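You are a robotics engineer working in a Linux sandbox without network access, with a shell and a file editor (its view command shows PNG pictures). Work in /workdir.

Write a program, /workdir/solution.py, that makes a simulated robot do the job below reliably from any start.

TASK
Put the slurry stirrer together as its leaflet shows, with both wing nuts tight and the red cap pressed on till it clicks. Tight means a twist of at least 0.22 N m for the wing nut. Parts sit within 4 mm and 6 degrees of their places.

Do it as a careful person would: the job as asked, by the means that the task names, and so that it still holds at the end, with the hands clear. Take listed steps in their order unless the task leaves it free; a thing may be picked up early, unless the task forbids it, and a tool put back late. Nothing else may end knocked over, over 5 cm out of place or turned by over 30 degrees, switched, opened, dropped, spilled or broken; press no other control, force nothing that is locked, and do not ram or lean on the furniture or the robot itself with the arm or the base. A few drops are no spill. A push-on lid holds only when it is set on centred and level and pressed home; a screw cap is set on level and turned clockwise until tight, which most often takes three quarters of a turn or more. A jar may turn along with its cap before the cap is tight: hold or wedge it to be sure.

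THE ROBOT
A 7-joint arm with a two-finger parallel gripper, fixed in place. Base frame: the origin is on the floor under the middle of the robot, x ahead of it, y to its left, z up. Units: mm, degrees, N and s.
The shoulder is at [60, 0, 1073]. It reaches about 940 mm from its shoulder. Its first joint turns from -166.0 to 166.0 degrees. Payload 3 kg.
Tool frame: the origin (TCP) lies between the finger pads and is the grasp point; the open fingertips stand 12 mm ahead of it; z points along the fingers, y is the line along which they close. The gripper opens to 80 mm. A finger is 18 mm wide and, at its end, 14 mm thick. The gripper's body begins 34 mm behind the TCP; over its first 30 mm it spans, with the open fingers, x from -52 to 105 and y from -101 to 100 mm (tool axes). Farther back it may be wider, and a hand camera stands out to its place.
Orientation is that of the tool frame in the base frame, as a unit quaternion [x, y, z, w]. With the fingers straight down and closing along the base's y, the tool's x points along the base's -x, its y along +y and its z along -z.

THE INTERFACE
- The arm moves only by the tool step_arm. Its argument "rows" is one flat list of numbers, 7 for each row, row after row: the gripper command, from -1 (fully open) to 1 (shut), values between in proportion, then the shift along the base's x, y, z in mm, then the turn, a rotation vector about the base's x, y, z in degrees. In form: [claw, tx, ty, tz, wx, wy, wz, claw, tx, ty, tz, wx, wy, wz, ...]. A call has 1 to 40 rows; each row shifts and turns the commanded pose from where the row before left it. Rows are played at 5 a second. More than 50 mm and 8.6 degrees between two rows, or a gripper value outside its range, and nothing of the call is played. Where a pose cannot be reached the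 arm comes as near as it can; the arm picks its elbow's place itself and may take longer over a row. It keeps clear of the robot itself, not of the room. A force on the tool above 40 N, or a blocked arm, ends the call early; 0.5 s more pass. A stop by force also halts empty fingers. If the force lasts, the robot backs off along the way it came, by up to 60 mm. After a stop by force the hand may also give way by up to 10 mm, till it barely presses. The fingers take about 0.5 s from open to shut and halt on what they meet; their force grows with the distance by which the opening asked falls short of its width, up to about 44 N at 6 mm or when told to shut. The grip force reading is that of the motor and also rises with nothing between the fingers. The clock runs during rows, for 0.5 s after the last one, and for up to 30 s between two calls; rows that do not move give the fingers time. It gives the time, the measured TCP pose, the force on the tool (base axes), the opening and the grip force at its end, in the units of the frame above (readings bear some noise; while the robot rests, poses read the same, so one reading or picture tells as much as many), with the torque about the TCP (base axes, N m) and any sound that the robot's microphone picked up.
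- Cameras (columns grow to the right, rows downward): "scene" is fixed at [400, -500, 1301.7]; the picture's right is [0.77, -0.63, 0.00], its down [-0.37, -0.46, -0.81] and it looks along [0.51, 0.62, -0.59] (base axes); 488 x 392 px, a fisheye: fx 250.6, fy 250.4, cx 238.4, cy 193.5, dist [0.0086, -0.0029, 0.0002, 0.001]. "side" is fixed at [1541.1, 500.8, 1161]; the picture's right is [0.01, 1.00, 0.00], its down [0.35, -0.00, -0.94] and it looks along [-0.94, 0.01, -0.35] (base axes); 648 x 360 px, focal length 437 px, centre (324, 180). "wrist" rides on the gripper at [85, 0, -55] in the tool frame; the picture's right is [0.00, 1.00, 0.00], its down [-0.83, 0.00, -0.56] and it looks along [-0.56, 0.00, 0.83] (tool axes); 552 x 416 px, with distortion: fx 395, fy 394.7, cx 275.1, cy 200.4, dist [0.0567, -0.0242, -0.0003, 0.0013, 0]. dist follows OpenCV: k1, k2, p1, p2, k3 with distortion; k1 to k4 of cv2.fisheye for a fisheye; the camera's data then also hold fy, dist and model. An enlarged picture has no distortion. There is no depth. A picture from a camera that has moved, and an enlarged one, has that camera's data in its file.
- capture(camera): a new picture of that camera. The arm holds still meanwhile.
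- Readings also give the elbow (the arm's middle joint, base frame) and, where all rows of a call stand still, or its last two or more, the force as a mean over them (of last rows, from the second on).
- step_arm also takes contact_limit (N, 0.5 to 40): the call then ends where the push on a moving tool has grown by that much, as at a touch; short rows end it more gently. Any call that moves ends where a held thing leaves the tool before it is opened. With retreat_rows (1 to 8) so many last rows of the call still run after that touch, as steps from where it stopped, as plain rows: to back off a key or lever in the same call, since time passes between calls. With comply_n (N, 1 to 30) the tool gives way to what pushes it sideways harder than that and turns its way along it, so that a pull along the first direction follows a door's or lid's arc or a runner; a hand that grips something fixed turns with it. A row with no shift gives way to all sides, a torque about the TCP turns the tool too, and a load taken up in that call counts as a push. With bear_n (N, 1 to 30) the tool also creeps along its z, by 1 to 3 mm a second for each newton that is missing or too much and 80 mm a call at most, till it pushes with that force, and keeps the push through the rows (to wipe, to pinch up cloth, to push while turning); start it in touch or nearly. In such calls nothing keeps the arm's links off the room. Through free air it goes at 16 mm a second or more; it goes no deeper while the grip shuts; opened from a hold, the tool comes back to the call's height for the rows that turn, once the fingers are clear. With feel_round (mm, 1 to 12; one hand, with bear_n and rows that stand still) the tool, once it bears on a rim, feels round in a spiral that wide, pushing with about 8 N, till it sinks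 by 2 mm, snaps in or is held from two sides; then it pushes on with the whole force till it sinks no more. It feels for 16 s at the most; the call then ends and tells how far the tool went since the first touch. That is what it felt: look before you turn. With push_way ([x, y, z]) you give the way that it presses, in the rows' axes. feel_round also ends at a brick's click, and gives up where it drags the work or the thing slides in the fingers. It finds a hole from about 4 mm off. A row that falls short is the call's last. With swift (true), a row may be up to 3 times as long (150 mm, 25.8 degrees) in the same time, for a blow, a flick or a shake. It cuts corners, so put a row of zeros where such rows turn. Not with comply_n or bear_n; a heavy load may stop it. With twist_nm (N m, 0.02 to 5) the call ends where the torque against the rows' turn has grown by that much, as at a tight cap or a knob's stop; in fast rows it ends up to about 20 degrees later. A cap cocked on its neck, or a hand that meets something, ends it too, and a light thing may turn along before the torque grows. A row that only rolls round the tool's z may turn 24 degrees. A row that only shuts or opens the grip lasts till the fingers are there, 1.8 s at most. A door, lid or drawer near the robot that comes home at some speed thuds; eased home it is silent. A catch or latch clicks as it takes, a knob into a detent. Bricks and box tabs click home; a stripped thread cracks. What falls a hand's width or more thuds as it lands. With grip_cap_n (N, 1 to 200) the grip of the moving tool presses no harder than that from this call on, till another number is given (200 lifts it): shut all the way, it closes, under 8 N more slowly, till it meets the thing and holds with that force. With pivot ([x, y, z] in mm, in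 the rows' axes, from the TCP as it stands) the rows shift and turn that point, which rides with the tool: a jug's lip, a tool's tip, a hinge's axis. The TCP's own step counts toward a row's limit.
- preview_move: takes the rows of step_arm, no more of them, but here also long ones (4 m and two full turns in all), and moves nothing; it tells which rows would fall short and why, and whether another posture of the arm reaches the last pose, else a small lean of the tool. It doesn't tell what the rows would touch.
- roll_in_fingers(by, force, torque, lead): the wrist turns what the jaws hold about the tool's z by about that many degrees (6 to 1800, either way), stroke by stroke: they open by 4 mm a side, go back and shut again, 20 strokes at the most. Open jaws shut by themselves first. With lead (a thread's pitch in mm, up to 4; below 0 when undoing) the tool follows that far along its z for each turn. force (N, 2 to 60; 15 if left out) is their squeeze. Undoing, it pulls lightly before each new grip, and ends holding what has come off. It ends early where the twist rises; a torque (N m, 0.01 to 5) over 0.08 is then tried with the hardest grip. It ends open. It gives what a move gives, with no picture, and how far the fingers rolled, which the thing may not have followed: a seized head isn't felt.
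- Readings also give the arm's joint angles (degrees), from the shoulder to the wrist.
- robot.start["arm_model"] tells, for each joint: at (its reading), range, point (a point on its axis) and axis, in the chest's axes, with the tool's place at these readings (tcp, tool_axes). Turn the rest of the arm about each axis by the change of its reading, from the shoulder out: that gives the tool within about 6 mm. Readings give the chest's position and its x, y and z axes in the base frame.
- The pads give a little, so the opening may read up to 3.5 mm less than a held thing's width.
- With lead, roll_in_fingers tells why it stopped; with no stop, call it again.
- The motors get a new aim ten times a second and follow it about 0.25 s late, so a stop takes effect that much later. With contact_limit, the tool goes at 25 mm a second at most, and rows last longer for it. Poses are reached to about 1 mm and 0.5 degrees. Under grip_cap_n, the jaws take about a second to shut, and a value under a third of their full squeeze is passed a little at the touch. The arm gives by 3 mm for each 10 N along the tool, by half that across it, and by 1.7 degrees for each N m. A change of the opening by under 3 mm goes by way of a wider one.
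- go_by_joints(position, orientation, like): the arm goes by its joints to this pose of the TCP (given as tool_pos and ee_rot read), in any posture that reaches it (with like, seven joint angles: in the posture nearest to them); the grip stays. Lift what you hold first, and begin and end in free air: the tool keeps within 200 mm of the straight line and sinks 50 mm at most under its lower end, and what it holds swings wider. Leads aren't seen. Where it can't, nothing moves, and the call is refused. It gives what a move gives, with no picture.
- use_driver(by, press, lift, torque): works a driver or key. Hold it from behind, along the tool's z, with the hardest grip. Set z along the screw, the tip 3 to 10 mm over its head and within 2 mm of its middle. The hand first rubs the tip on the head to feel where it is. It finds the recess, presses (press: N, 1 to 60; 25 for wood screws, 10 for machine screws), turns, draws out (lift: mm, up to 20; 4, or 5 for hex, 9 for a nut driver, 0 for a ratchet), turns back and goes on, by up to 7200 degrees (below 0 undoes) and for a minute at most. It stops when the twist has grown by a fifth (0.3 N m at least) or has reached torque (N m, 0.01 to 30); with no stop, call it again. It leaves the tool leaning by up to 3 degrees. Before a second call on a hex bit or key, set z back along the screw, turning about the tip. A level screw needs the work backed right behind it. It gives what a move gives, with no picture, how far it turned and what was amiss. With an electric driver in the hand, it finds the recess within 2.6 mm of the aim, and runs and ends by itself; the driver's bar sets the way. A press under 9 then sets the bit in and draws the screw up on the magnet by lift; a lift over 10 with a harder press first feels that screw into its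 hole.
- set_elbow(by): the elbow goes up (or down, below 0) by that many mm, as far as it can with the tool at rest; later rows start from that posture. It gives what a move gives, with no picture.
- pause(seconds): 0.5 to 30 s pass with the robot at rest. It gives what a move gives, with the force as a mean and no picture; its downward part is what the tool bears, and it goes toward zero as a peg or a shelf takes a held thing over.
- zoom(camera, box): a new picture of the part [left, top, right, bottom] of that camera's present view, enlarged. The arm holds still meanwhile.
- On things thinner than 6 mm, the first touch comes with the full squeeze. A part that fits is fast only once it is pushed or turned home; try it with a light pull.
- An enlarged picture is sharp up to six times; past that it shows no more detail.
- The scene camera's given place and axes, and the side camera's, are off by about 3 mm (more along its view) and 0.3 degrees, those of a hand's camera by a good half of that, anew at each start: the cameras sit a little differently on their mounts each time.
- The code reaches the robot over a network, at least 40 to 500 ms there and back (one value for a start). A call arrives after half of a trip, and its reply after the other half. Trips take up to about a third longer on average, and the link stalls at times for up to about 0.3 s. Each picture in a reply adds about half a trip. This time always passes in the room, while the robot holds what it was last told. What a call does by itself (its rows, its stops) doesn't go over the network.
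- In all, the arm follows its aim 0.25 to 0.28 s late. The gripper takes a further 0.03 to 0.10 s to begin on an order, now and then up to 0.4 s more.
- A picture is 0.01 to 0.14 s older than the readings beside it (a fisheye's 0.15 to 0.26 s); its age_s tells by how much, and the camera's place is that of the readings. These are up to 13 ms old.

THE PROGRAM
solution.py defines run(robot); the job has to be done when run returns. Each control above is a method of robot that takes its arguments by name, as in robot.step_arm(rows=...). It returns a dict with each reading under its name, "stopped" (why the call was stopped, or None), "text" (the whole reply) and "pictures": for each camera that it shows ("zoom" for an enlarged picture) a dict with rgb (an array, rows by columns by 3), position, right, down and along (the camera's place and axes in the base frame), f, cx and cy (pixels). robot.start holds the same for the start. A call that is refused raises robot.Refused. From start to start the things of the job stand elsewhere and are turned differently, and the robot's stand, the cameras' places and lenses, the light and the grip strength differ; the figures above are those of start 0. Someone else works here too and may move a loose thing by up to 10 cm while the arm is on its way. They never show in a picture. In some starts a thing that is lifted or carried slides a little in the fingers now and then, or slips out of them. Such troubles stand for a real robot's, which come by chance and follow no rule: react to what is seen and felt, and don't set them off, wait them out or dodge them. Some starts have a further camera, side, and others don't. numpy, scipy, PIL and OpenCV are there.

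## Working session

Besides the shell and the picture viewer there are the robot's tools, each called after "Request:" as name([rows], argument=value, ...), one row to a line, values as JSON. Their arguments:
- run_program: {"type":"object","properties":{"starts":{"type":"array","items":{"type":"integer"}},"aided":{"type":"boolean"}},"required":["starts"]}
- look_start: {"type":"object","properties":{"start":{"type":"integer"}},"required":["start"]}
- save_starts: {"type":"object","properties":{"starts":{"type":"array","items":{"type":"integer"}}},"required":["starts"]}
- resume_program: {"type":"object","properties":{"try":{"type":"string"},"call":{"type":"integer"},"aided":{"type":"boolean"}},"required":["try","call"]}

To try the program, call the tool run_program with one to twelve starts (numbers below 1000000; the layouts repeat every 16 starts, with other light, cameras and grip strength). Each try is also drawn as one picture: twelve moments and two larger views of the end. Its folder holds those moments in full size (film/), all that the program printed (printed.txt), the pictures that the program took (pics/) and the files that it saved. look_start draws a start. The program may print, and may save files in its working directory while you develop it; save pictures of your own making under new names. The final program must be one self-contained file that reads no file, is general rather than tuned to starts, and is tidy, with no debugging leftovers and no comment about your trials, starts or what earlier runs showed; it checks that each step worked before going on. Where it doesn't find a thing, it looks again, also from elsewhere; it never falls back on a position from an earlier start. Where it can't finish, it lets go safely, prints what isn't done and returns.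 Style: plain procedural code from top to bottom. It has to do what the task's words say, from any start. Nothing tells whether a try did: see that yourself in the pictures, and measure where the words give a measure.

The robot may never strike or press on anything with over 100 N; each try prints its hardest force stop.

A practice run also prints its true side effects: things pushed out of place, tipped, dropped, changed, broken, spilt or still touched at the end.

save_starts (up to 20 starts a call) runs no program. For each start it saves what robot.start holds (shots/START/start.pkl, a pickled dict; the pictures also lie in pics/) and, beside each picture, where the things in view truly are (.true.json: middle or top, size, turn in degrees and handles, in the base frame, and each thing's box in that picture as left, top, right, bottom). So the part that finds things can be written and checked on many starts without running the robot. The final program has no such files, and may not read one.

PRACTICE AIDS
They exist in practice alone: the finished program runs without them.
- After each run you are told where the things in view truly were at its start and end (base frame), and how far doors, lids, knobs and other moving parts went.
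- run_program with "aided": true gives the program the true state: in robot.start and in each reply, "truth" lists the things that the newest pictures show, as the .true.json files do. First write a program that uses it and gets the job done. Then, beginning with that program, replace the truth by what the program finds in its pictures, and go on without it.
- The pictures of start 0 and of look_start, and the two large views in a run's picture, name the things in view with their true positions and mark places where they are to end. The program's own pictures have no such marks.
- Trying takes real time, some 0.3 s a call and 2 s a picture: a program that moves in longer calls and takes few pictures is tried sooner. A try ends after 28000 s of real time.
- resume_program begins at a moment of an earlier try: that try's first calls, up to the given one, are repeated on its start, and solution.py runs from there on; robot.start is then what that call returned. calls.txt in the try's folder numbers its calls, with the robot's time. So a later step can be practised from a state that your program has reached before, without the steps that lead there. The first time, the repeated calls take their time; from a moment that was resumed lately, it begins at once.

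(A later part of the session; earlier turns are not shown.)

Request:
run_program(starts=[300,301,302,303,304,305,306,307,308,309,310,311])

```text
start 300: the program ran to its end; ended at 939 s after 546 calls; force stops 0; side effects: none; picture: runs/048_start300/film.png
truly, at the start (base frame, mm): small stirrer bowl middle [259.0, 778.0, 795.0], turned -45.0 degrees; stirrer paddle middle [582.0, 483.0, 820.0], turned -25.0 degrees; bridge bar middle [260.0, 460.0, 765.0], turned -43.0 degrees; crank middle [523.0, 356.0, 782.0], turned -143.0 degrees; wing nut middle [98.0, 695.0, 772.0], turned 38.0 degrees; wing nut middle [306.0, 515.0, 772.0], turned -2.0 degrees; shaft cap middle [381.0, 367.0, 768.0], turned 58.0 degrees
truly, at the end (base frame, mm): small stirrer bowl middle [411.0, 619.0, 807.0], turned -37.0 degrees; stirrer paddle middle [411.0, 619.0, 836.0], turned -45.0 degrees; bridge bar middle [412.0, 619.0, 863.0], turned -45.0 degrees; crank middle [430.0, 600.0, 895.0], turned -45.0 degrees; wing nut middle [484.0, 546.0, 883.0], turned 59.0 degrees; wing nut middle [341.0, 691.0, 883.0], turned -19.0 degrees; shaft cap middle [411.0, 619.0, 898.0], turned -5.0 degrees; stirrer stand middle [413.0, 618.0, 819.0], turned -45.0 degrees; plywood work board middle [377.0, 582.0, 754.0], turned -45.0 degrees
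The bar: it is no longer where it was.
The stirrer is put together.

start 301: the program ran to its end; ended at 1001 s after 491 calls; force stops 0; side effects: none; picture: runs/048_start301/film.png
truly, at the start (base frame, mm): small stirrer bowl middle [188.0, 636.0, 795.0], turned -45.0 degrees; stirrer paddle middle [598.0, 415.0, 817.0], turned -76.0 degrees; bridge bar middle [235.0, 370.0, 766.0], turned -43.0 degrees; crank middle [424.0, 260.0, 782.0], turned -55.0 degrees; wing nut middle [83.0, 386.0, 763.0], turned -32.0 degrees; wing nut middle [206.0, 261.0, 763.0], turned -42.0 degrees; shaft cap middle [404.0, 161.0, 768.0], turned -50.0 degrees; stirrer stand middle [342.0, 476.0, 819.0], turned -45.0 degrees; plywood work board middle [306.0, 441.0, 754.0], turned -45.0 degrees
truly, at the end (base frame, mm): small stirrer bowl middle [343.0, 477.0, 807.0], turned -127.0 degrees; stirrer paddle middle [343.0, 477.0, 836.0], turned -45.0 degrees; bridge bar middle [342.0, 477.0, 863.0], turned -45.0 degrees; crank middle [363.0, 458.0, 895.0], turned -45.0 degrees; wing nut middle [270.0, 549.0, 883.0], turned -103.0 degrees; wing nut middle [414.0, 405.0, 883.0], turned 62.0 degrees; shaft cap middle [343.0, 477.0, 898.0], turned 118.0 degrees; stirrer stand middle [342.0, 477.0, 819.0], turned -45.0 degrees; plywood work board middle [306.0, 441.0, 754.0], turned -45.0 degrees
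The stirrer is put together.

start 302: the program ran to its end; ended at 910 s after 500 calls; force stops 0; side effects: none; picture: runs/048_start302/film.png
truly, at the start (base frame, mm): small stirrer bowl middle [336.0, 745.0, 795.0], turned -136.0 degrees; stirrer paddle middle [748.0, 466.0, 819.0], turned 52.0 degrees; bridge bar middle [365.0, 462.0, 766.0], turned -65.0 degrees; crank middle [586.0, 412.0, 782.0], turned -148.0 degrees; wing nut middle [209.0, 562.0, 772.0], turned -58.0 degrees; wing nut middle [262.0, 432.0, 763.0], turned -36.0 degrees; shaft cap middle [682.0, 356.0, 768.0], turned -126.0 degrees
truly, at the end (base frame, mm): small stirrer bowl middle [483.0, 548.0, 807.0], turned -150.0 degrees; stirrer paddle middle [482.0, 548.0, 836.0], turned -46.0 degrees; bridge bar middle [482.0, 548.0, 863.0], turned -45.0 degrees; crank middle [502.0, 529.0, 895.0], turned -46.0 degrees; wing nut middle [411.0, 620.0, 883.0], turned -104.0 degrees; wing nut middle [555.0, 475.0, 883.0], turned 46.0 degrees; shaft cap middle [482.0, 548.0, 898.0], turned -26.0 degrees; stirrer stand middle [483.0, 548.0, 819.0], turned -45.0 degrees; plywood work board middle [448.0, 511.0, 754.0], turned -45.0 degrees
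The stirrer is put together.

start 303: the program ran to its end; ended at 785 s after 474 calls; force stops 0; side effects: none; picture: runs/048_start303/film.png
truly, at the start (base frame, mm): small stirrer bowl middle [325.0, 796.0, 795.0], turned -32.0 degrees; stirrer paddle middle [637.0, 501.0, 820.0], turned 42.0 degrees; bridge bar middle [376.0, 441.0, 766.0], turned -62.0 degrees; crank middle [438.0, 524.0, 782.0], turned -43.0 degrees; wing nut middle [111.0, 653.0, 763.0], turned 90.0 degrees; wing nut middle [247.0, 530.0, 765.0], turned -115.0 degrees; shaft cap middle [614.0, 353.0, 768.0], turned -134.0 degrees; plywood work board middle [448.0, 582.0, 754.0], turned -45.0 degrees; stirrer stand middle [483.0, 617.0, 819.0], turned -45.0 degrees
truly, at the end (base frame, mm): small stirrer bowl middle [484.0, 616.0, 807.0], turned -23.0 degrees; stirrer paddle middle [484.0, 616.0, 836.0], turned -47.0 degrees; bridge bar middle [483.0, 618.0, 863.0], turned -45.0 degrees; crank middle [503.0, 596.0, 895.0], turned -47.0 degrees; wing nut middle [555.0, 544.0, 883.0], turned 133.0 degrees; wing nut middle [411.0, 689.0, 883.0], turned -103.0 degrees; shaft cap middle [484.0, 616.0, 898.0], turned 1.0 degrees; stirrer stand middle [483.0, 617.0, 819.0], turned -45.0 degrees; plywood work board middle [448.0, 582.0, 754.0], turned -45.0 degrees
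The stirrer is put together.

start 304: the program ran to its end; ended at 920 s after 518 calls; force stops 0; side effects: none; picture: runs/048_start304/film.png
truly, at the start (base frame, mm): small stirrer bowl middle [330.0, 778.0, 795.0], turned -45.0 degrees; stirrer paddle middle [681.0, 504.0, 820.0], turned -40.0 degrees; bridge bar middle [377.0, 511.0, 766.0], turned -43.0 degrees; crank middle [593.0, 237.0, 773.0], turned -174.0 degrees; wing nut middle [156.0, 720.0, 772.0], turned 108.0 degrees; wing nut middle [110.0, 654.0, 763.0], turned 165.0 degrees; shaft cap middle [370.0, 379.0, 759.0], turned -88.0 degrees; plywood work board middle [448.0, 582.0, 754.0], turned -45.0 degrees; stirrer stand middle [483.0, 617.0, 819.0], turned -45.0 degrees
truly, at the end (base frame, mm): small stirrer bowl middle [482.0, 619.0, 807.0], turned -29.0 degrees; stirrer paddle middle [482.0, 619.0, 836.0], turned 45.0 degrees; bridge bar middle [483.0, 618.0, 863.0], turned -45.0 degrees; crank middle [501.0, 600.0, 895.0], turned -45.0 degrees; wing nut middle [411.0, 690.0, 883.0], turned 73.0 degrees; wing nut middle [556.0, 546.0, 883.0], turned -133.0 degrees; shaft cap middle [482.0, 619.0, 898.0], turned -132.0 degrees; stirrer stand middle [484.0, 618.0, 819.0], turned -45.0 degrees; plywood work board middle [448.0, 582.0, 754.0], turned -45.0 degrees
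The stirrer is put together.

start 305: the program ran to its end; ended at 1328 s after 691 calls; force stops 0; side effects: none; picture: runs/048_start305/film.png
truly, at the start (base frame, mm): small stirrer bowl middle [583.0, 417.0, 795.0], turned -90.0 degrees; stirrer paddle middle [675.0, -32.0, 820.0], turned 6.0 degrees; bridge bar middle [428.0, 195.0, 766.0], turned -88.0 degrees; crank middle [483.0, -16.0, 782.0], turned -100.0 degrees; wing nut middle [467.0, 524.0, 759.0], turned -4.0 degrees; wing nut middle [342.0, 238.0, 763.0], turned 73.0 degrees; shaft cap middle [561.0, 5.0, 768.0], turned 6.0 degrees; plywood work board middle [528.0, 195.0, 754.0], turned -90.0 degrees; stirrer stand middle [578.0, 195.0, 819.0], turned -90.0 degrees; low brown carton middle [533.0, 675.0, 797.0], turned 90.0 degrees
truly, at the end (base frame, mm): small stirrer bowl middle [577.0, 193.0, 807.0], turned -67.0 degrees; stirrer paddle middle [577.0, 193.0, 836.0], turned 0.0 degrees; bridge bar middle [578.0, 193.0, 863.0], turned -90.0 degrees; crank middle [577.0, 166.0, 895.0], turned -91.0 degrees; wing nut middle [578.0, 294.0, 883.0], turned 152.0 degrees; wing nut middle [577.0, 90.0, 883.0], turned 16.0 degrees; shaft cap middle [577.0, 193.0, 898.0], turned 142.0 degrees; stirrer stand middle [578.0, 192.0, 819.0], turned -90.0 degrees; plywood work board middle [528.0, 195.0, 754.0], turned -90.0 degrees
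The first nut: it slipped out of the fingers.
The first nut: a move was cut short: stopped in row 3: the held thing left the tool; the commanded pose is now the measured one.
The first nut: it slipped out of the fingers.
The first nut: it is no longer where it was.
The stirrer is put together.

start 306: the program ran to its end; ended at 888 s after 501 calls; force stops 0; side effects: none; picture: runs/048_start306/film.png
truly, at the start (base frame, mm): small stirrer bowl middle [223.0, 672.0, 795.0], turned -45.0 degrees; stirrer paddle middle [547.0, 377.0, 820.0], turned -25.0 degrees; bridge bar middle [271.0, 405.0, 766.0], turned -43.0 degrees; crank middle [282.0, 284.0, 779.0], turned 104.0 degrees; wing nut middle [151.0, 542.0, 772.0], turned 156.0 degrees; wing nut middle [59.0, 541.0, 772.0], turned 163.0 degrees; shaft cap middle [346.0, 243.0, 768.0], turned -159.0 degrees
truly, at the end (base frame, mm): small stirrer bowl middle [376.0, 511.0, 807.0], turned -30.0 degrees; stirrer paddle middle [376.0, 512.0, 836.0], turned 45.0 degrees; bridge bar middle [377.0, 510.0, 863.0], turned -46.0 degrees; crank middle [395.0, 492.0, 895.0], turned -45.0 degrees; wing nut middle [305.0, 584.0, 883.0], turned -106.0 degrees; wing nut middle [447.0, 438.0, 883.0], turned 151.0 degrees; shaft cap middle [376.0, 512.0, 898.0], turned 143.0 degrees; stirrer stand middle [376.0, 511.0, 819.0], turned -46.0 degrees; plywood work board middle [341.0, 476.0, 754.0], turned -45.0 degrees
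The stirrer is put together.

start 307: the program ran to its end; ended at 963 s after 517 calls; force stops 0; side effects: none; picture: runs/048_start307/film.png
truly, at the start (base frame, mm): small stirrer bowl middle [672.0, -153.0, 795.0], turned -135.0 degrees; stirrer paddle middle [432.0, -534.0, 820.0], turned -82.0 degrees; bridge bar middle [405.0, -200.0, 766.0], turned -133.0 degrees; crank middle [368.0, -410.0, 782.0], turned -176.0 degrees; wing nut middle [406.0, -89.0, 765.0], turned -43.0 degrees; wing nut middle [622.0, 0.0, 772.0], turned -115.0 degrees; shaft cap middle [266.0, -214.0, 759.0], turned 173.0 degrees; plywood work board middle [476.0, -271.0, 754.0], turned -135.0 degrees; stirrer stand middle [511.0, -306.0, 819.0], turned -135.0 degrees
truly, at the end (base frame, mm): small stirrer bowl middle [512.0, -305.0, 807.0], turned -127.0 degrees; stirrer paddle middle [513.0, -305.0, 836.0], turned 135.0 degrees; bridge bar middle [511.0, -306.0, 863.0], turned -135.0 degrees; crank middle [494.0, -325.0, 895.0], turned -134.0 degrees; wing nut middle [583.0, -234.0, 883.0], turned -27.0 degrees; wing nut middle [439.0, -378.0, 883.0], turned -133.0 degrees; shaft cap middle [513.0, -305.0, 898.0], turned -130.0 degrees; stirrer stand middle [511.0, -306.0, 819.0], turned -135.0 degrees; plywood work board middle [476.0, -271.0, 754.0], turned -135.0 degrees
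The stirrer is put together.

start 308: the program ran to its end; ended at 827 s after 478 calls; force stops 0; side effects: none; picture: runs/048_start308/film.png
truly, at the start (base frame, mm): small stirrer bowl middle [330.0, 707.0, 795.0], turned -45.0 degrees; stirrer paddle middle [735.0, 486.0, 818.0], turned -46.0 degrees; bridge bar middle [377.0, 441.0, 766.0], turned -43.0 degrees; crank middle [487.0, 209.0, 778.0], turned 173.0 degrees; wing nut middle [421.0, 315.0, 772.0], turned 103.0 degrees; shaft cap middle [345.0, 387.0, 768.0], turned 91.0 degrees; plywood work board middle [448.0, 511.0, 754.0], turned -45.0 degrees; stirrer stand middle [483.0, 547.0, 819.0], turned -45.0 degrees
truly, at the end (base frame, mm): small stirrer bowl middle [481.0, 548.0, 807.0], turned 53.0 degrees; stirrer paddle middle [481.0, 549.0, 836.0], turned -135.0 degrees; bridge bar middle [482.0, 548.0, 863.0], turned -45.0 degrees; crank middle [500.0, 529.0, 895.0], turned -45.0 degrees; wing nut middle [554.0, 474.0, 883.0], turned 135.0 degrees; wing nut middle [410.0, 620.0, 883.0], turned -104.0 degrees; shaft cap middle [481.0, 549.0, 898.0], turned 20.0 degrees; stirrer stand middle [482.0, 547.0, 819.0], turned -45.0 degrees; plywood work board middle [447.0, 511.0, 754.0], turned -45.0 degrees
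The stirrer is put together.

start 309: the program ran to its end; ended at 881 s after 504 calls; force stops 0; side effects: none; picture: runs/048_start309/film.png
truly, at the start (base frame, mm): small stirrer bowl middle [294.0, 813.0, 795.0], turned -45.0 degrees; stirrer paddle middle [600.0, 518.0, 820.0], turned 113.0 degrees; bridge bar middle [342.0, 547.0, 766.0], turned -43.0 degrees; crank middle [540.0, 435.0, 782.0], turned 139.0 degrees; wing nut middle [116.0, 714.0, 772.0], turned 35.0 degrees; wing nut middle [182.0, 777.0, 772.0], turned 144.0 degrees; shaft cap middle [288.0, 524.0, 768.0], turned 162.0 degrees
truly, at the end (base frame, mm): small stirrer bowl middle [447.0, 653.0, 807.0], turned -31.0 degrees; stirrer paddle middle [447.0, 653.0, 836.0], turned 44.0 degrees; bridge bar middle [447.0, 653.0, 863.0], turned 134.0 degrees; crank middle [466.0, 633.0, 895.0], turned -46.0 degrees; wing nut middle [375.0, 726.0, 883.0], turned 74.0 degrees; wing nut middle [518.0, 580.0, 883.0], turned 151.0 degrees; shaft cap middle [447.0, 653.0, 898.0], turned -138.0 degrees; stirrer stand middle [447.0, 653.0, 819.0], turned -45.0 degrees; plywood work board middle [412.0, 617.0, 754.0], turned -45.0 degrees
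The stirrer is put together.

start 310: the program ran to its end; ended at 862 s after 515 calls; force stops 0; side effects: none; picture: runs/048_start310/film.png
truly, at the start (base frame, mm): small stirrer bowl middle [179.0, 805.0, 795.0], turned -130.0 degrees; stirrer paddle middle [524.0, 462.0, 820.0], turned 42.0 degrees; bridge bar middle [235.0, 511.0, 766.0], turned -43.0 degrees; crank middle [453.0, 357.0, 782.0], turned -147.0 degrees; wing nut middle [83.0, 574.0, 772.0], turned -143.0 degrees; wing nut middle [203.0, 456.0, 772.0], turned 126.0 degrees; shaft cap middle [168.0, 510.0, 768.0], turned 137.0 degrees; plywood work board middle [306.0, 582.0, 754.0], turned -45.0 degrees; stirrer stand middle [342.0, 617.0, 819.0], turned -45.0 degrees
truly, at the end (base frame, mm): small stirrer bowl middle [340.0, 617.0, 807.0], turned -127.0 degrees; stirrer paddle middle [340.0, 617.0, 836.0], turned -44.0 degrees; bridge bar middle [341.0, 617.0, 863.0], turned -45.0 degrees; crank middle [359.0, 597.0, 895.0], turned -45.0 degrees; wing nut middle [269.0, 689.0, 883.0], turned -101.0 degrees; wing nut middle [413.0, 545.0, 883.0], turned 59.0 degrees; shaft cap middle [340.0, 617.0, 898.0], turned -117.0 degrees; stirrer stand middle [341.0, 617.0, 819.0], turned -45.0 degrees; plywood work board middle [306.0, 582.0, 754.0], turned -45.0 degrees
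The paddle: it is no longer where it was.
The stirrer is put together.

start 311: the program ran to its end; ended at 919 s after 497 calls; force stops 0; side effects: none; picture: runs/048_start311/film.png
truly, at the start (base frame, mm): small stirrer bowl middle [330.0, 636.0, 795.0], turned -45.0 degrees; stirrer paddle middle [683.0, 402.0, 820.0], turned -134.0 degrees; bridge bar middle [377.0, 370.0, 766.0], turned -43.0 degrees; crank middle [625.0, 308.0, 782.0], turned 73.0 degrees; wing nut middle [213.0, 421.0, 763.0], turned 165.0 degrees; wing nut middle [159.0, 467.0, 763.0], turned -165.0 degrees; shaft cap middle [348.0, 283.0, 759.0], turned 175.0 degrees; plywood work board middle [448.0, 441.0, 754.0], turned -45.0 degrees; stirrer stand middle [483.0, 476.0, 819.0], turned -45.0 degrees; low brown carton middle [112.0, 783.0, 797.0], turned 135.0 degrees
truly, at the end (base frame, mm): small stirrer bowl middle [484.0, 478.0, 807.0], turned -44.0 degrees; stirrer paddle middle [484.0, 478.0, 836.0], turned 135.0 degrees; bridge bar middle [482.0, 478.0, 863.0], turned -45.0 degrees; crank middle [503.0, 458.0, 895.0], turned -45.0 degrees; wing nut middle [411.0, 549.0, 883.0], turned 157.0 degrees; wing nut middle [555.0, 405.0, 883.0], turned -134.0 degrees; shaft cap middle [484.0, 478.0, 898.0], turned -114.0 degrees; stirrer stand middle [483.0, 477.0, 819.0], turned -45.0 degrees; plywood work board middle [448.0, 441.0, 754.0], turned -45.0 degrees
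The stirrer is put together.
```

```bash
cd /workdir && cp solution.py data/final_048.py && rm -rf data/dev_048 && cp -r dev data/dev_048 && ls runs/048_start305 && cat runs/048_start305/printed.txt && head -c 1500 runs/048_start305/calls.txt
```

```text
calls.txt
film
film.png
pics
printed.txt
solution.py
The first nut: it slipped out of the fingers.
The first nut: a move was cut short: stopped in row 3: the held thing left the tool; the commanded pose is now the measured one.
The first nut: it slipped out of the fingers.
The first nut: it is no longer where it was.
The stirrer is put together.
1 0.1 s zoom
2 4.2 s step_arm
3 4.4 s zoom
4 7.3 s step_arm
5 7.5 s zoom
6 11.2 s step_arm
7 16.1 s step_arm
8 16.3 s zoom
9 16.7 s zoom
10 17.0 s zoom
11 20.4 s step_arm
12 23.7 s step_arm
13 23.9 s zoom
14 24.2 s zoom
15 24.5 s zoom
16 29.1 s step_arm
17 29.3 s zoom
18 29.6 s zoom
19 29.9 s zoom
20 33.8 s step_arm
21 34.9 s step_arm
22 35.1 s zoom
23 35.5 s zoom
24 35.8 s zoom
25 38.8 s step_arm
26 42.1 s step_arm
27 42.4 s zoom
28 42.7 s zoom
29 43.0 s zoom
30 47.7 s step_arm
31 47.9 s zoom
32 49.3 s step_arm
33 49.5 s zoom
34 50.9 s step_arm
35 51.1 s zoom
36 54.2 s step_arm
37 54.4 s zoom
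38 55.8 s step_arm
39 56.0 s zoom
40 57.4 s step_arm
41 57.6 s zoom
42 61.9 s step_arm
43 62.1 s zoom
44 63.5 s step_arm
45 63.7 s zoom
46 65.1 s step_arm
47 65.3 s zoom
48 68.3 s step_arm
49 68.6 s zoom
50 70.0 s step_arm
51 70.2 s zoom
52 71.7 s step_arm
53 72.0 s zoom
54 79.0 s step_arm
55 79.1 s zoom
56 83.1 s step_arm
57 83.3 s zoom
58 88.7 s step_arm
59 88.9 s zoom
60 92.5 s step_arm
61 92.7 s zoom
62 98.9 s step_arm
63 99.2 s zoom
64 104.3 s step_arm
65 104.5 s zoom
66 109.4 s step_arm
67 109.7 s zoom
68 113.7 s step_arm
69 113.9 s zoom
70 118.3 s step_arm
71 118.6 s zoom
72 122.5 s step_arm
73 122.7 s zoom
74 126.8 s step_arm
75 127.0 s zoom
76 131.5 s step_arm
77 131.7 s zoom
78 135.4 s step_arm
79 135.6 s zoom
80 139.0 s step_arm
81 139.2 s zoom
82 148.8 s preview_move
83 150.3 s step_arm
84 154.5 s step_arm
85 163.2 s step_arm
86 166.9 s step_arm
87 167.1 s zoom
88 168.6 s st
```

View /workdir/runs/048_start305/film.png

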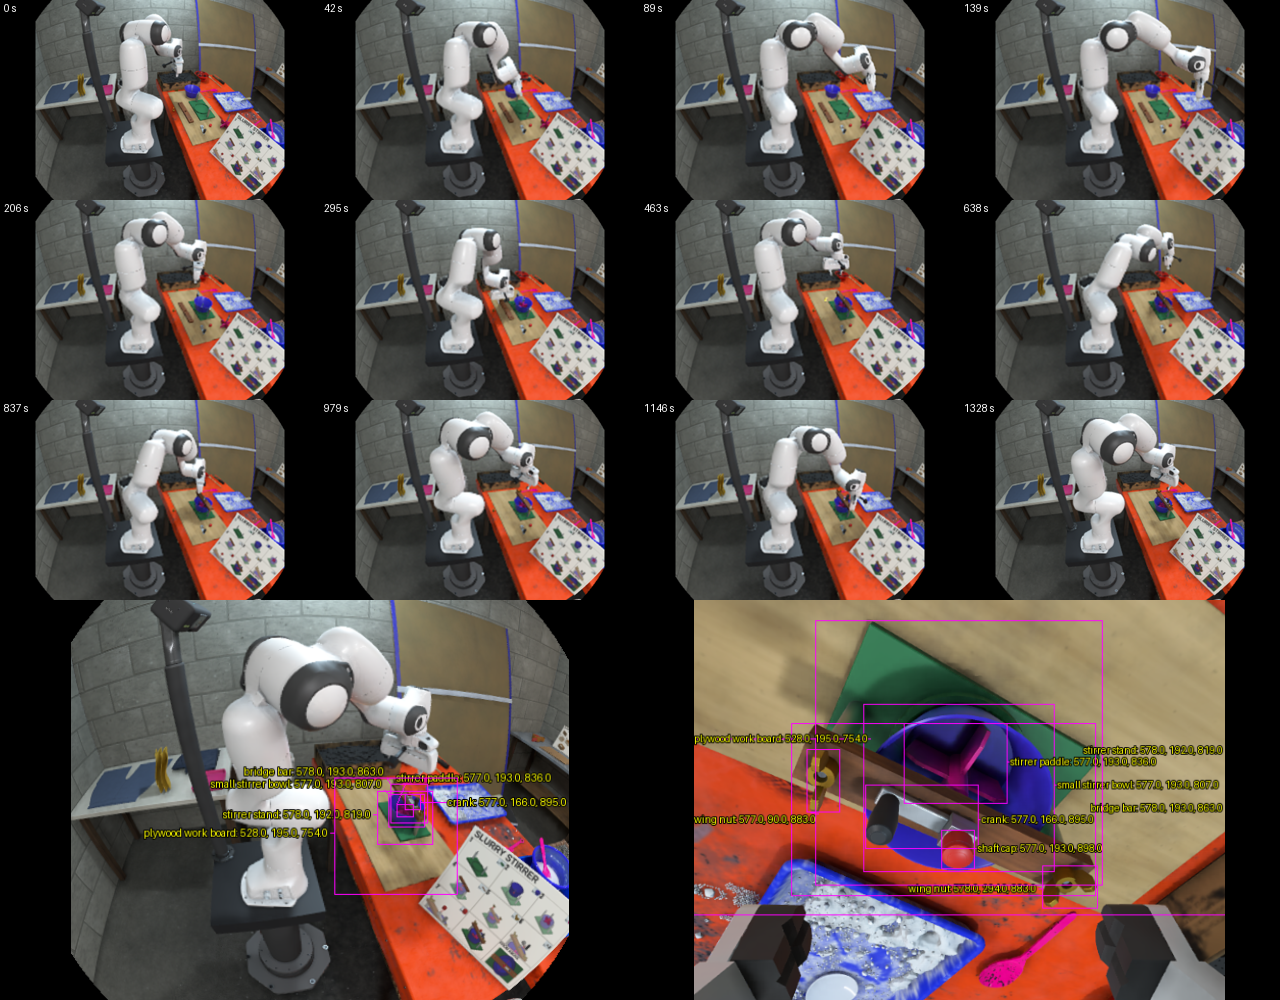

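Request:
run_program(starts=[312,313,314,315,1000,1001,1002,1003,1005,1009,1012,1015])

```text
start 312: the program ran to its end; ended at 803 s after 496 calls; force stops 0; side effects: none; picture: runs/049_start312/film.png
truly, at the start (base frame, mm): small stirrer bowl middle [583.0, 617.0, 795.0], turned -90.0 degrees; stirrer paddle middle [626.0, 180.0, 820.0], turned -26.0 degrees; bridge bar middle [412.0, 424.0, 766.0], turned 70.0 degrees; crank middle [455.0, 257.0, 782.0], turned -132.0 degrees; wing nut middle [397.0, 697.0, 772.0], turned -93.0 degrees; wing nut middle [408.0, 652.0, 772.0], turned 4.0 degrees; shaft cap middle [505.0, 168.0, 768.0], turned -97.0 degrees; plywood work board middle [528.0, 395.0, 754.0], turned -90.0 degrees
truly, at the end (base frame, mm): small stirrer bowl middle [577.0, 396.0, 807.0], turned -75.0 degrees; stirrer paddle middle [577.0, 397.0, 836.0], turned -90.0 degrees; bridge bar middle [578.0, 396.0, 863.0], turned 90.0 degrees; crank middle [577.0, 369.0, 895.0], turned -90.0 degrees; wing nut middle [577.0, 294.0, 883.0], turned -60.0 degrees; wing nut middle [577.0, 498.0, 883.0], turned -19.0 degrees; shaft cap middle [577.0, 397.0, 898.0], turned -70.0 degrees; stirrer stand middle [577.0, 396.0, 819.0], turned -90.0 degrees; plywood work board middle [528.0, 395.0, 754.0], turned -90.0 degrees
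The stirrer is put together.

start 313: the program ran to its end; ended at 1092 s after 560 calls; force stops 0; side effects: none; picture: runs/049_start313/film.png
truly, at the start (base frame, mm): small stirrer bowl middle [400.0, 707.0, 795.0], turned -45.0 degrees; stirrer paddle middle [723.0, 412.0, 820.0], turned -25.0 degrees; bridge bar middle [390.0, 428.0, 766.0], turned 152.0 degrees; crank middle [533.0, 318.0, 782.0], turned 169.0 degrees; wing nut middle [229.0, 641.0, 772.0], turned 23.0 degrees; wing nut middle [180.0, 589.0, 759.0], turned -73.0 degrees; shaft cap middle [635.0, 228.0, 768.0], turned 123.0 degrees
truly, at the end (base frame, mm): small stirrer bowl middle [553.0, 546.0, 807.0], turned -45.0 degrees; stirrer paddle middle [553.0, 546.0, 836.0], turned -45.0 degrees; bridge bar middle [554.0, 547.0, 863.0], turned 135.0 degrees; crank middle [573.0, 527.0, 895.0], turned -46.0 degrees; wing nut middle [482.0, 618.0, 883.0], turned -172.0 degrees; wing nut middle [626.0, 473.0, 883.0], turned 135.0 degrees; shaft cap middle [553.0, 546.0, 898.0], turned -73.0 degrees; stirrer stand middle [554.0, 546.0, 819.0], turned -45.0 degrees; plywood work board middle [518.0, 511.0, 754.0], turned -45.0 degrees
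The second nut: it turned as the fingers closed.
The stirrer is put together.

start 314: the program ran to its end; ended at 1206 s after 695 calls; force stops 1, the hardest at 40 N; side effects: none; picture: runs/049_start314/film.png
truly, at the start (base frame, mm): small stirrer bowl middle [365.0, 742.0, 795.0], turned -45.0 degrees; stirrer paddle middle [693.0, 468.0, 820.0], turned -137.0 degrees; bridge bar middle [412.0, 476.0, 766.0], turned -43.0 degrees; crank middle [434.0, 320.0, 773.0], turned -29.0 degrees; wing nut middle [319.0, 616.0, 772.0], turned 42.0 degrees; wing nut middle [217.0, 534.0, 759.0], turned -25.0 degrees; shaft cap middle [363.0, 390.0, 759.0], turned 1.0 degrees; plywood work board middle [483.0, 547.0, 754.0], turned -45.0 degrees
truly, at the end (base frame, mm): small stirrer bowl middle [519.0, 583.0, 807.0], turned -52.0 degrees; stirrer paddle middle [519.0, 584.0, 836.0], turned -136.0 degrees; bridge bar middle [518.0, 583.0, 863.0], turned -45.0 degrees; crank middle [538.0, 564.0, 895.0], turned -45.0 degrees; wing nut middle [446.0, 655.0, 883.0], turned 61.0 degrees; wing nut middle [590.0, 510.0, 883.0], turned -134.0 degrees; shaft cap middle [519.0, 583.0, 898.0], turned 26.0 degrees; stirrer stand middle [518.0, 583.0, 819.0], turned -45.0 degrees; plywood work board middle [483.0, 547.0, 754.0], turned -45.0 degrees
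The bowl: it is no longer where it was.
The crank: it slipped out of the fingers.
The cap: it is no longer where it was.
The cap: it is no longer where it was.
The stirrer is put together.

start 315: the program ran to its end; ended at 2700 s after 1233 calls; force stops 0; side effects: none; picture: runs/049_start315/film.png
truly, at the start (base frame, mm): small stirrer bowl middle [330.0, 707.0, 795.0], turned -45.0 degrees; stirrer paddle middle [692.0, 471.0, 820.0], turned 137.0 degrees; bridge bar middle [386.0, 373.0, 766.0], turned -62.0 degrees; crank middle [584.0, 187.0, 780.0], turned 131.0 degrees; wing nut middle [293.0, 534.0, 772.0], turned 163.0 degrees; wing nut middle [170.0, 530.0, 763.0], turned 114.0 degrees; shaft cap middle [658.0, 325.0, 768.0], turned -20.0 degrees; plywood work board middle [448.0, 511.0, 754.0], turned -45.0 degrees; stirrer stand middle [483.0, 547.0, 819.0], turned -45.0 degrees
truly, at the end (base frame, mm): small stirrer bowl middle [482.0, 548.0, 807.0], turned 45.0 degrees; stirrer paddle middle [482.0, 548.0, 836.0], turned 45.0 degrees; bridge bar middle [483.0, 547.0, 863.0], turned -45.0 degrees; crank middle [502.0, 533.0, 910.0], turned -55.0 degrees; wing nut middle [412.0, 619.0, 883.0], turned -103.0 degrees; wing nut middle [555.0, 474.0, 883.0], turned 47.0 degrees; shaft cap middle [658.0, 325.0, 768.0], turned -20.0 degrees
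The second nut: it slipped out of the fingers.
The second nut: it turned as the fingers closed.
The crank: it is nowhere to be seen.
The crank: it is nowhere to be seen.
The crank: it is nowhere to be seen.
The crank: it is nowhere to be seen.
The crank: it is nowhere to be seen.
The crank: it is nowhere to be seen.
Stopping: the crank could not be dealt with.
Not done: crank, cap

start 1000: the program ran to its end; ended at 970 s after 496 calls; force stops 0; side effects: none; picture: runs/049_start1000/film.png
truly, at the start (base frame, mm): small stirrer bowl middle [583.0, 617.0, 795.0], turned -90.0 degrees; stirrer paddle middle [626.0, 180.0, 820.0], turned -26.0 degrees; bridge bar middle [412.0, 424.0, 766.0], turned 70.0 degrees; crank middle [455.0, 257.0, 782.0], turned -132.0 degrees; wing nut middle [397.0, 697.0, 772.0], turned -94.0 degrees; wing nut middle [408.0, 652.0, 772.0], turned 4.0 degrees; shaft cap middle [505.0, 168.0, 768.0], turned -97.0 degrees; stirrer leaflet middle [619.0, -176.0, 883.0], turned -72.0 degrees
truly, at the end (base frame, mm): small stirrer bowl middle [578.0, 395.0, 807.0], turned 113.0 degrees; stirrer paddle middle [578.0, 395.0, 836.0], turned -90.0 degrees; bridge bar middle [578.0, 395.0, 863.0], turned 90.0 degrees; crank middle [578.0, 368.0, 895.0], turned -90.0 degrees; wing nut middle [578.0, 292.0, 883.0], turned 120.0 degrees; wing nut middle [579.0, 496.0, 883.0], turned 32.0 degrees; shaft cap middle [578.0, 395.0, 898.0], turned -56.0 degrees; stirrer stand middle [578.0, 394.0, 819.0], turned -90.0 degrees; plywood work board middle [528.0, 395.0, 754.0], turned -90.0 degrees
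The stirrer is put together.

start 1001: the program ran to its end; ended at 1125 s after 612 calls; force stops 0; side effects: none; picture: runs/049_start1001/film.png
truly, at the start (base frame, mm): small stirrer bowl middle [400.0, 707.0, 795.0], turned -45.0 degrees; stirrer paddle middle [723.0, 412.0, 820.0], turned -25.0 degrees; bridge bar middle [390.0, 428.0, 766.0], turned 152.0 degrees; crank middle [533.0, 318.0, 782.0], turned 169.0 degrees; wing nut middle [229.0, 641.0, 772.0], turned 23.0 degrees; wing nut middle [180.0, 589.0, 759.0], turned -73.0 degrees; shaft cap middle [635.0, 228.0, 768.0], turned 123.0 degrees; plywood work board middle [518.0, 511.0, 754.0], turned -45.0 degrees; stirrer stand middle [554.0, 547.0, 819.0], turned -45.0 degrees
truly, at the end (base frame, mm): small stirrer bowl middle [553.0, 547.0, 807.0], turned -44.0 degrees; stirrer paddle middle [553.0, 547.0, 836.0], turned -45.0 degrees; bridge bar middle [553.0, 548.0, 863.0], turned 135.0 degrees; crank middle [573.0, 528.0, 895.0], turned -44.0 degrees; wing nut middle [482.0, 620.0, 883.0], turned -135.0 degrees; wing nut middle [625.0, 475.0, 883.0], turned -135.0 degrees; shaft cap middle [553.0, 547.0, 898.0], turned 166.0 degrees; stirrer stand middle [553.0, 548.0, 819.0], turned -45.0 degrees; plywood work board middle [518.0, 512.0, 754.0], turned -45.0 degrees
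The second nut: it slipped out of the fingers.
The stirrer is put together.

start 1002: the program ran to its end; ended at 994 s after 510 calls; force stops 0; side effects: none; picture: runs/049_start1002/film.png
truly, at the start (base frame, mm): small stirrer bowl middle [365.0, 742.0, 795.0], turned -45.0 degrees; stirrer paddle middle [693.0, 468.0, 820.0], turned -137.0 degrees; bridge bar middle [412.0, 476.0, 766.0], turned -43.0 degrees; crank middle [434.0, 320.0, 773.0], turned -29.0 degrees; wing nut middle [319.0, 616.0, 772.0], turned 42.0 degrees; wing nut middle [217.0, 534.0, 759.0], turned -25.0 degrees; shaft cap middle [363.0, 390.0, 759.0], turned 1.0 degrees
truly, at the end (base frame, mm): small stirrer bowl middle [519.0, 581.0, 807.0], turned -29.0 degrees; stirrer paddle middle [519.0, 581.0, 836.0], turned 135.0 degrees; bridge bar middle [519.0, 582.0, 863.0], turned 135.0 degrees; crank middle [538.0, 561.0, 895.0], turned -45.0 degrees; wing nut middle [447.0, 654.0, 883.0], turned 61.0 degrees; wing nut middle [591.0, 510.0, 883.0], turned -132.0 degrees; shaft cap middle [519.0, 581.0, 898.0], turned -27.0 degrees; stirrer stand middle [519.0, 582.0, 819.0], turned -45.0 degrees; plywood work board middle [483.0, 547.0, 754.0], turned -45.0 degrees
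The stirrer is put together.

start 1003: the program ran to its end; ended at 1108 s after 527 calls; force stops 0; side effects: none; picture: runs/049_start1003/film.png
truly, at the start (base frame, mm): small stirrer bowl middle [330.0, 707.0, 795.0], turned -45.0 degrees; stirrer paddle middle [692.0, 471.0, 820.0], turned 137.0 degrees; bridge bar middle [386.0, 373.0, 766.0], turned -62.0 degrees; crank middle [584.0, 187.0, 780.0], turned 131.0 degrees; wing nut middle [293.0, 534.0, 772.0], turned 163.0 degrees; wing nut middle [170.0, 530.0, 763.0], turned 114.0 degrees; shaft cap middle [658.0, 325.0, 768.0], turned -20.0 degrees
truly, at the end (base frame, mm): small stirrer bowl middle [483.0, 546.0, 807.0], turned 53.0 degrees; stirrer paddle middle [482.0, 546.0, 836.0], turned 44.0 degrees; bridge bar middle [482.0, 546.0, 863.0], turned -45.0 degrees; crank middle [501.0, 526.0, 895.0], turned -47.0 degrees; wing nut middle [411.0, 618.0, 883.0], turned 64.0 degrees; wing nut middle [554.0, 473.0, 883.0], turned 48.0 degrees; shaft cap middle [482.0, 546.0, 898.0], turned 58.0 degrees; stirrer stand middle [483.0, 546.0, 819.0], turned -45.0 degrees; plywood work board middle [448.0, 511.0, 754.0], turned -45.0 degrees
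The first nut: it is no longer where it was.
The stirrer is put together.

start 1005: the program ran to its end; ended at 855 s after 499 calls; force stops 0; side effects: none; picture: runs/049_start1005/film.png
truly, at the start (base frame, mm): small stirrer bowl middle [188.0, 636.0, 795.0], turned -45.0 degrees; stirrer paddle middle [598.0, 415.0, 817.0], turned -76.0 degrees; bridge bar middle [235.0, 370.0, 766.0], turned -43.0 degrees; crank middle [424.0, 260.0, 782.0], turned -55.0 degrees; wing nut middle [83.0, 386.0, 763.0], turned -32.0 degrees; wing nut middle [206.0, 261.0, 763.0], turned -42.0 degrees; shaft cap middle [404.0, 161.0, 768.0], turned -50.0 degrees; plywood work board middle [306.0, 441.0, 754.0], turned -45.0 degrees
truly, at the end (base frame, mm): small stirrer bowl middle [341.0, 477.0, 807.0], turned -22.0 degrees; stirrer paddle middle [340.0, 477.0, 836.0], turned -45.0 degrees; bridge bar middle [340.0, 477.0, 863.0], turned -45.0 degrees; crank middle [359.0, 458.0, 895.0], turned -45.0 degrees; wing nut middle [269.0, 549.0, 883.0], turned -105.0 degrees; wing nut middle [412.0, 404.0, 883.0], turned 59.0 degrees; shaft cap middle [340.0, 477.0, 898.0], turned -112.0 degrees; stirrer stand middle [340.0, 476.0, 819.0], turned -45.0 degrees; plywood work board middle [306.0, 440.0, 754.0], turned -45.0 degrees
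The stirrer is put together.

start 1009: the program ran to its end; ended at 1064 s after 590 calls; force stops 0; side effects: none; picture: runs/049_start1009/film.png
truly, at the start (base frame, mm): small stirrer bowl middle [583.0, 417.0, 795.0], turned -90.0 degrees; stirrer paddle middle [675.0, -32.0, 820.0], turned 6.0 degrees; bridge bar middle [428.0, 195.0, 766.0], turned -88.0 degrees; crank middle [483.0, -16.0, 782.0], turned -100.0 degrees; wing nut middle [467.0, 524.0, 759.0], turned -4.0 degrees; wing nut middle [342.0, 239.0, 763.0], turned 73.0 degrees; shaft cap middle [561.0, 5.0, 768.0], turned 6.0 degrees; plywood work board middle [528.0, 195.0, 754.0], turned -90.0 degrees; stirrer stand middle [578.0, 195.0, 819.0], turned -90.0 degrees
truly, at the end (base frame, mm): small stirrer bowl middle [578.0, 196.0, 807.0], turned -75.0 degrees; stirrer paddle middle [578.0, 197.0, 836.0], turned 89.0 degrees; bridge bar middle [579.0, 196.0, 863.0], turned -90.0 degrees; crank middle [577.0, 169.0, 895.0], turned -91.0 degrees; wing nut middle [579.0, 298.0, 883.0], turned 34.0 degrees; wing nut middle [578.0, 94.0, 883.0], turned 13.0 degrees; shaft cap middle [578.0, 197.0, 898.0], turned 3.0 degrees; stirrer stand middle [578.0, 196.0, 819.0], turned -90.0 degrees; plywood work board middle [528.0, 195.0, 754.0], turned -90.0 degrees
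The first nut: the hand met something on its way down.
The stirrer is put together.

start 1012: the program ran to its end; ended at 986 s after 485 calls; force stops 0; side effects: none; picture: runs/049_start1012/film.png
truly, at the start (base frame, mm): small stirrer bowl middle [330.0, 707.0, 795.0], turned -45.0 degrees; stirrer paddle middle [735.0, 486.0, 818.0], turned -46.0 degrees; bridge bar middle [377.0, 441.0, 766.0], turned -43.0 degrees; crank middle [487.0, 209.0, 778.0], turned 173.0 degrees; wing nut middle [138.0, 590.0, 772.0], turned 139.0 degrees; wing nut middle [421.0, 315.0, 772.0], turned 103.0 degrees; shaft cap middle [345.0, 387.0, 768.0], turned 91.0 degrees; plywood work board middle [448.0, 511.0, 754.0], turned -45.0 degrees; stirrer stand middle [483.0, 547.0, 819.0], turned -45.0 degrees
truly, at the end (base frame, mm): small stirrer bowl middle [485.0, 549.0, 807.0], turned 46.0 degrees; stirrer paddle middle [484.0, 549.0, 836.0], turned -135.0 degrees; bridge bar middle [484.0, 548.0, 863.0], turned -45.0 degrees; crank middle [503.0, 530.0, 895.0], turned -45.0 degrees; wing nut middle [556.0, 475.0, 883.0], turned 138.0 degrees; wing nut middle [412.0, 620.0, 883.0], turned 78.0 degrees; shaft cap middle [484.0, 549.0, 898.0], turned -60.0 degrees; stirrer stand middle [484.0, 548.0, 819.0], turned -45.0 degrees; plywood work board middle [448.0, 511.0, 754.0], turned -45.0 degrees
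The stirrer is put together.

start 1015: the program ran to its end; ended at 1024 s after 497 calls; force stops 0; side effects: none; picture: runs/049_start1015/film.png
truly, at the start (base frame, mm): small stirrer bowl middle [330.0, 636.0, 795.0], turned -45.0 degrees; stirrer paddle middle [683.0, 402.0, 820.0], turned -134.0 degrees; bridge bar middle [377.0, 370.0, 766.0], turned -43.0 degrees; crank middle [625.0, 308.0, 782.0], turned 73.0 degrees; wing nut middle [213.0, 421.0, 763.0], turned 166.0 degrees; wing nut middle [159.0, 467.0, 763.0], turned -165.0 degrees; shaft cap middle [348.0, 283.0, 759.0], turned 175.0 degrees
truly, at the end (base frame, mm): small stirrer bowl middle [483.0, 477.0, 807.0], turned -45.0 degrees; stirrer paddle middle [483.0, 477.0, 836.0], turned 137.0 degrees; bridge bar middle [483.0, 477.0, 863.0], turned -45.0 degrees; crank middle [502.0, 458.0, 895.0], turned -44.0 degrees; wing nut middle [411.0, 548.0, 883.0], turned -134.0 degrees; wing nut middle [556.0, 405.0, 883.0], turned -133.0 degrees; shaft cap middle [483.0, 477.0, 898.0], turned -119.0 degrees; stirrer stand middle [484.0, 476.0, 819.0], turned -45.0 degrees; plywood work board middle [448.0, 441.0, 754.0], turned -45.0 degrees
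The stirrer is put together.
```

```bash
cd /workdir && ls runs/049_start315/pics | wc -l && ls runs/049_start315/pics | sed -n '1,5p' && grep -n -i "stop\|force" runs/049_start314/calls.txt | head; awk 'NR>=470 && NR<=640' runs/049_start315/calls.txt | tr '\n' ';' | sed 's/ s step_arm/ m/g; s/ s zoom/ Z/g'
```

```text
956
000_scene.json
000_scene.png
000_side.json
000_side.png
000_wrist.json
470 916.5 m;471 918.1 m;472 920.5 m;473 921.7 m;474 924.8 m;475 926.8 m;476 929.1 m;477 930.5 m;478 932.9 m;479 934.5 m;480 937.0 m;481 938.1 m;482 940.7 m;483 942.4 m;484 944.7 m;485 946.1 m;486 948.5 m;487 949.6 m;488 952.0 m;489 953.4 m;490 955.7 m;491 956.9 m;492 959.2 m;493 960.4 m;494 963.0 m;495 964.6 m;496 967.1 m;497 968.5 m;498 970.8 m;499 972.0 m;500 974.4 m;501 975.6 m;502 978.7 m;503 980.6 m;504 983.2 m;505 984.6 m;506 987.1 m;507 988.3 m;508 990.8 m;509 992.2 m;510 994.4 m;511 995.8 m;512 997.1 m;513 998.5 m;514 999.9 m;515 1001.2 m;516 1002.6 m;517 1003.9 m;518 1005.3 m;519 1006.6 m;520 1008.0 m;521 1009.6 m;522 1011.0 m;523 1014.0 m;524 1015.4 m;525 1015.7 Z;526 1016.0 Z;527 1019.5 m;528 1019.8 Z;529 1020.1 Z;530 1021.5 s preview_move;531 1023.2 m;532 1027.3 m;533 1036.1 m;534 1038.2 m;535 1038.5 Z;536 1039.9 m;537 1041.1 m;538 1044.7 m;539 1046.3 m;540 1047.7 m;541 1050.2 m;542 1050.7 Z;543 1058.0 m;544 1060.9 m;545 1061.2 Z;546 1064.0 m;547 1064.2 Z;548 1067.0 m;549 1067.3 Z;550 1068.4 Z;551 1069.7 m;552 1070.8 m;553 1072.0 m;554 1073.2 m;555 1076.0 m;556 1077.0 m;557 1078.2 m;558 1079.5 m;559 1084.9 m;560 1086.1 m;561 1086.4 Z;562 1086.7 Z;563 1090.2 m;564 1090.5 Z;565 1090.8 Z;566 1096.9 m;567 1097.2 Z;568 1098.7 m;569 1098.9 Z;570 1100.4 m;571 1100.7 Z;572 1104.9 m;573 1105.2 Z;574 1106.7 m;575 1107.0 Z;576 1108.5 m;577 1108.7 Z;578 1113.1 m;579 1113.3 Z;580 1114.8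 m;581 1115.0 Z;582 1116.5 m;583 1116.9 Z;584 1120.2 m;585 1120.4 Z;586 1121.9 m;587 1122.1 Z;588 1123.7 m;589 1123.9 Z;590 1130.0 m;591 1130.3 Z;592 1133.2 m;593 1134.9 s go_by_joints;594 1137.9 m;595 1138.2 Z;596 1143.6 m;597 1143.8 Z;598 1148.0 m;599 1148.2 Z;600 1151.9 m;601 1152.1 Z;602 1160.0 m;603 1160.3 Z;604 1161.8 m;605 1162.0 Z;606 1163.5 m;607 1163.8 Z;608 1167.3 m;609 1167.6 Z;610 1169.1 m;611 1169.3 Z;612 1170.8 m;613 1171.1 Z;614 1174.8 m;615 1175.0 Z;616 1176.5 m;617 1176.8 Z;618 1178.3 m;619 1178.5 Z;620 1184.3 m;621 1184.5 Z;622 1192.8 m;623 1193.0 Z;624 1197.4 m;625 1197.6 Z;626 1202.1 m;627 1202.4 Z;628 1208.5 m;629 1208.8 Z;630 1223.2 m;631 1223.5 Z;632 1237.8 m;633 1238.0 Z;634 1239.5 m;635 1239.8 Z;636 1241.3 m;637 1241.6 Z;638 1245.8 m;639 1246.0 Z;640 1247.5 m;
```

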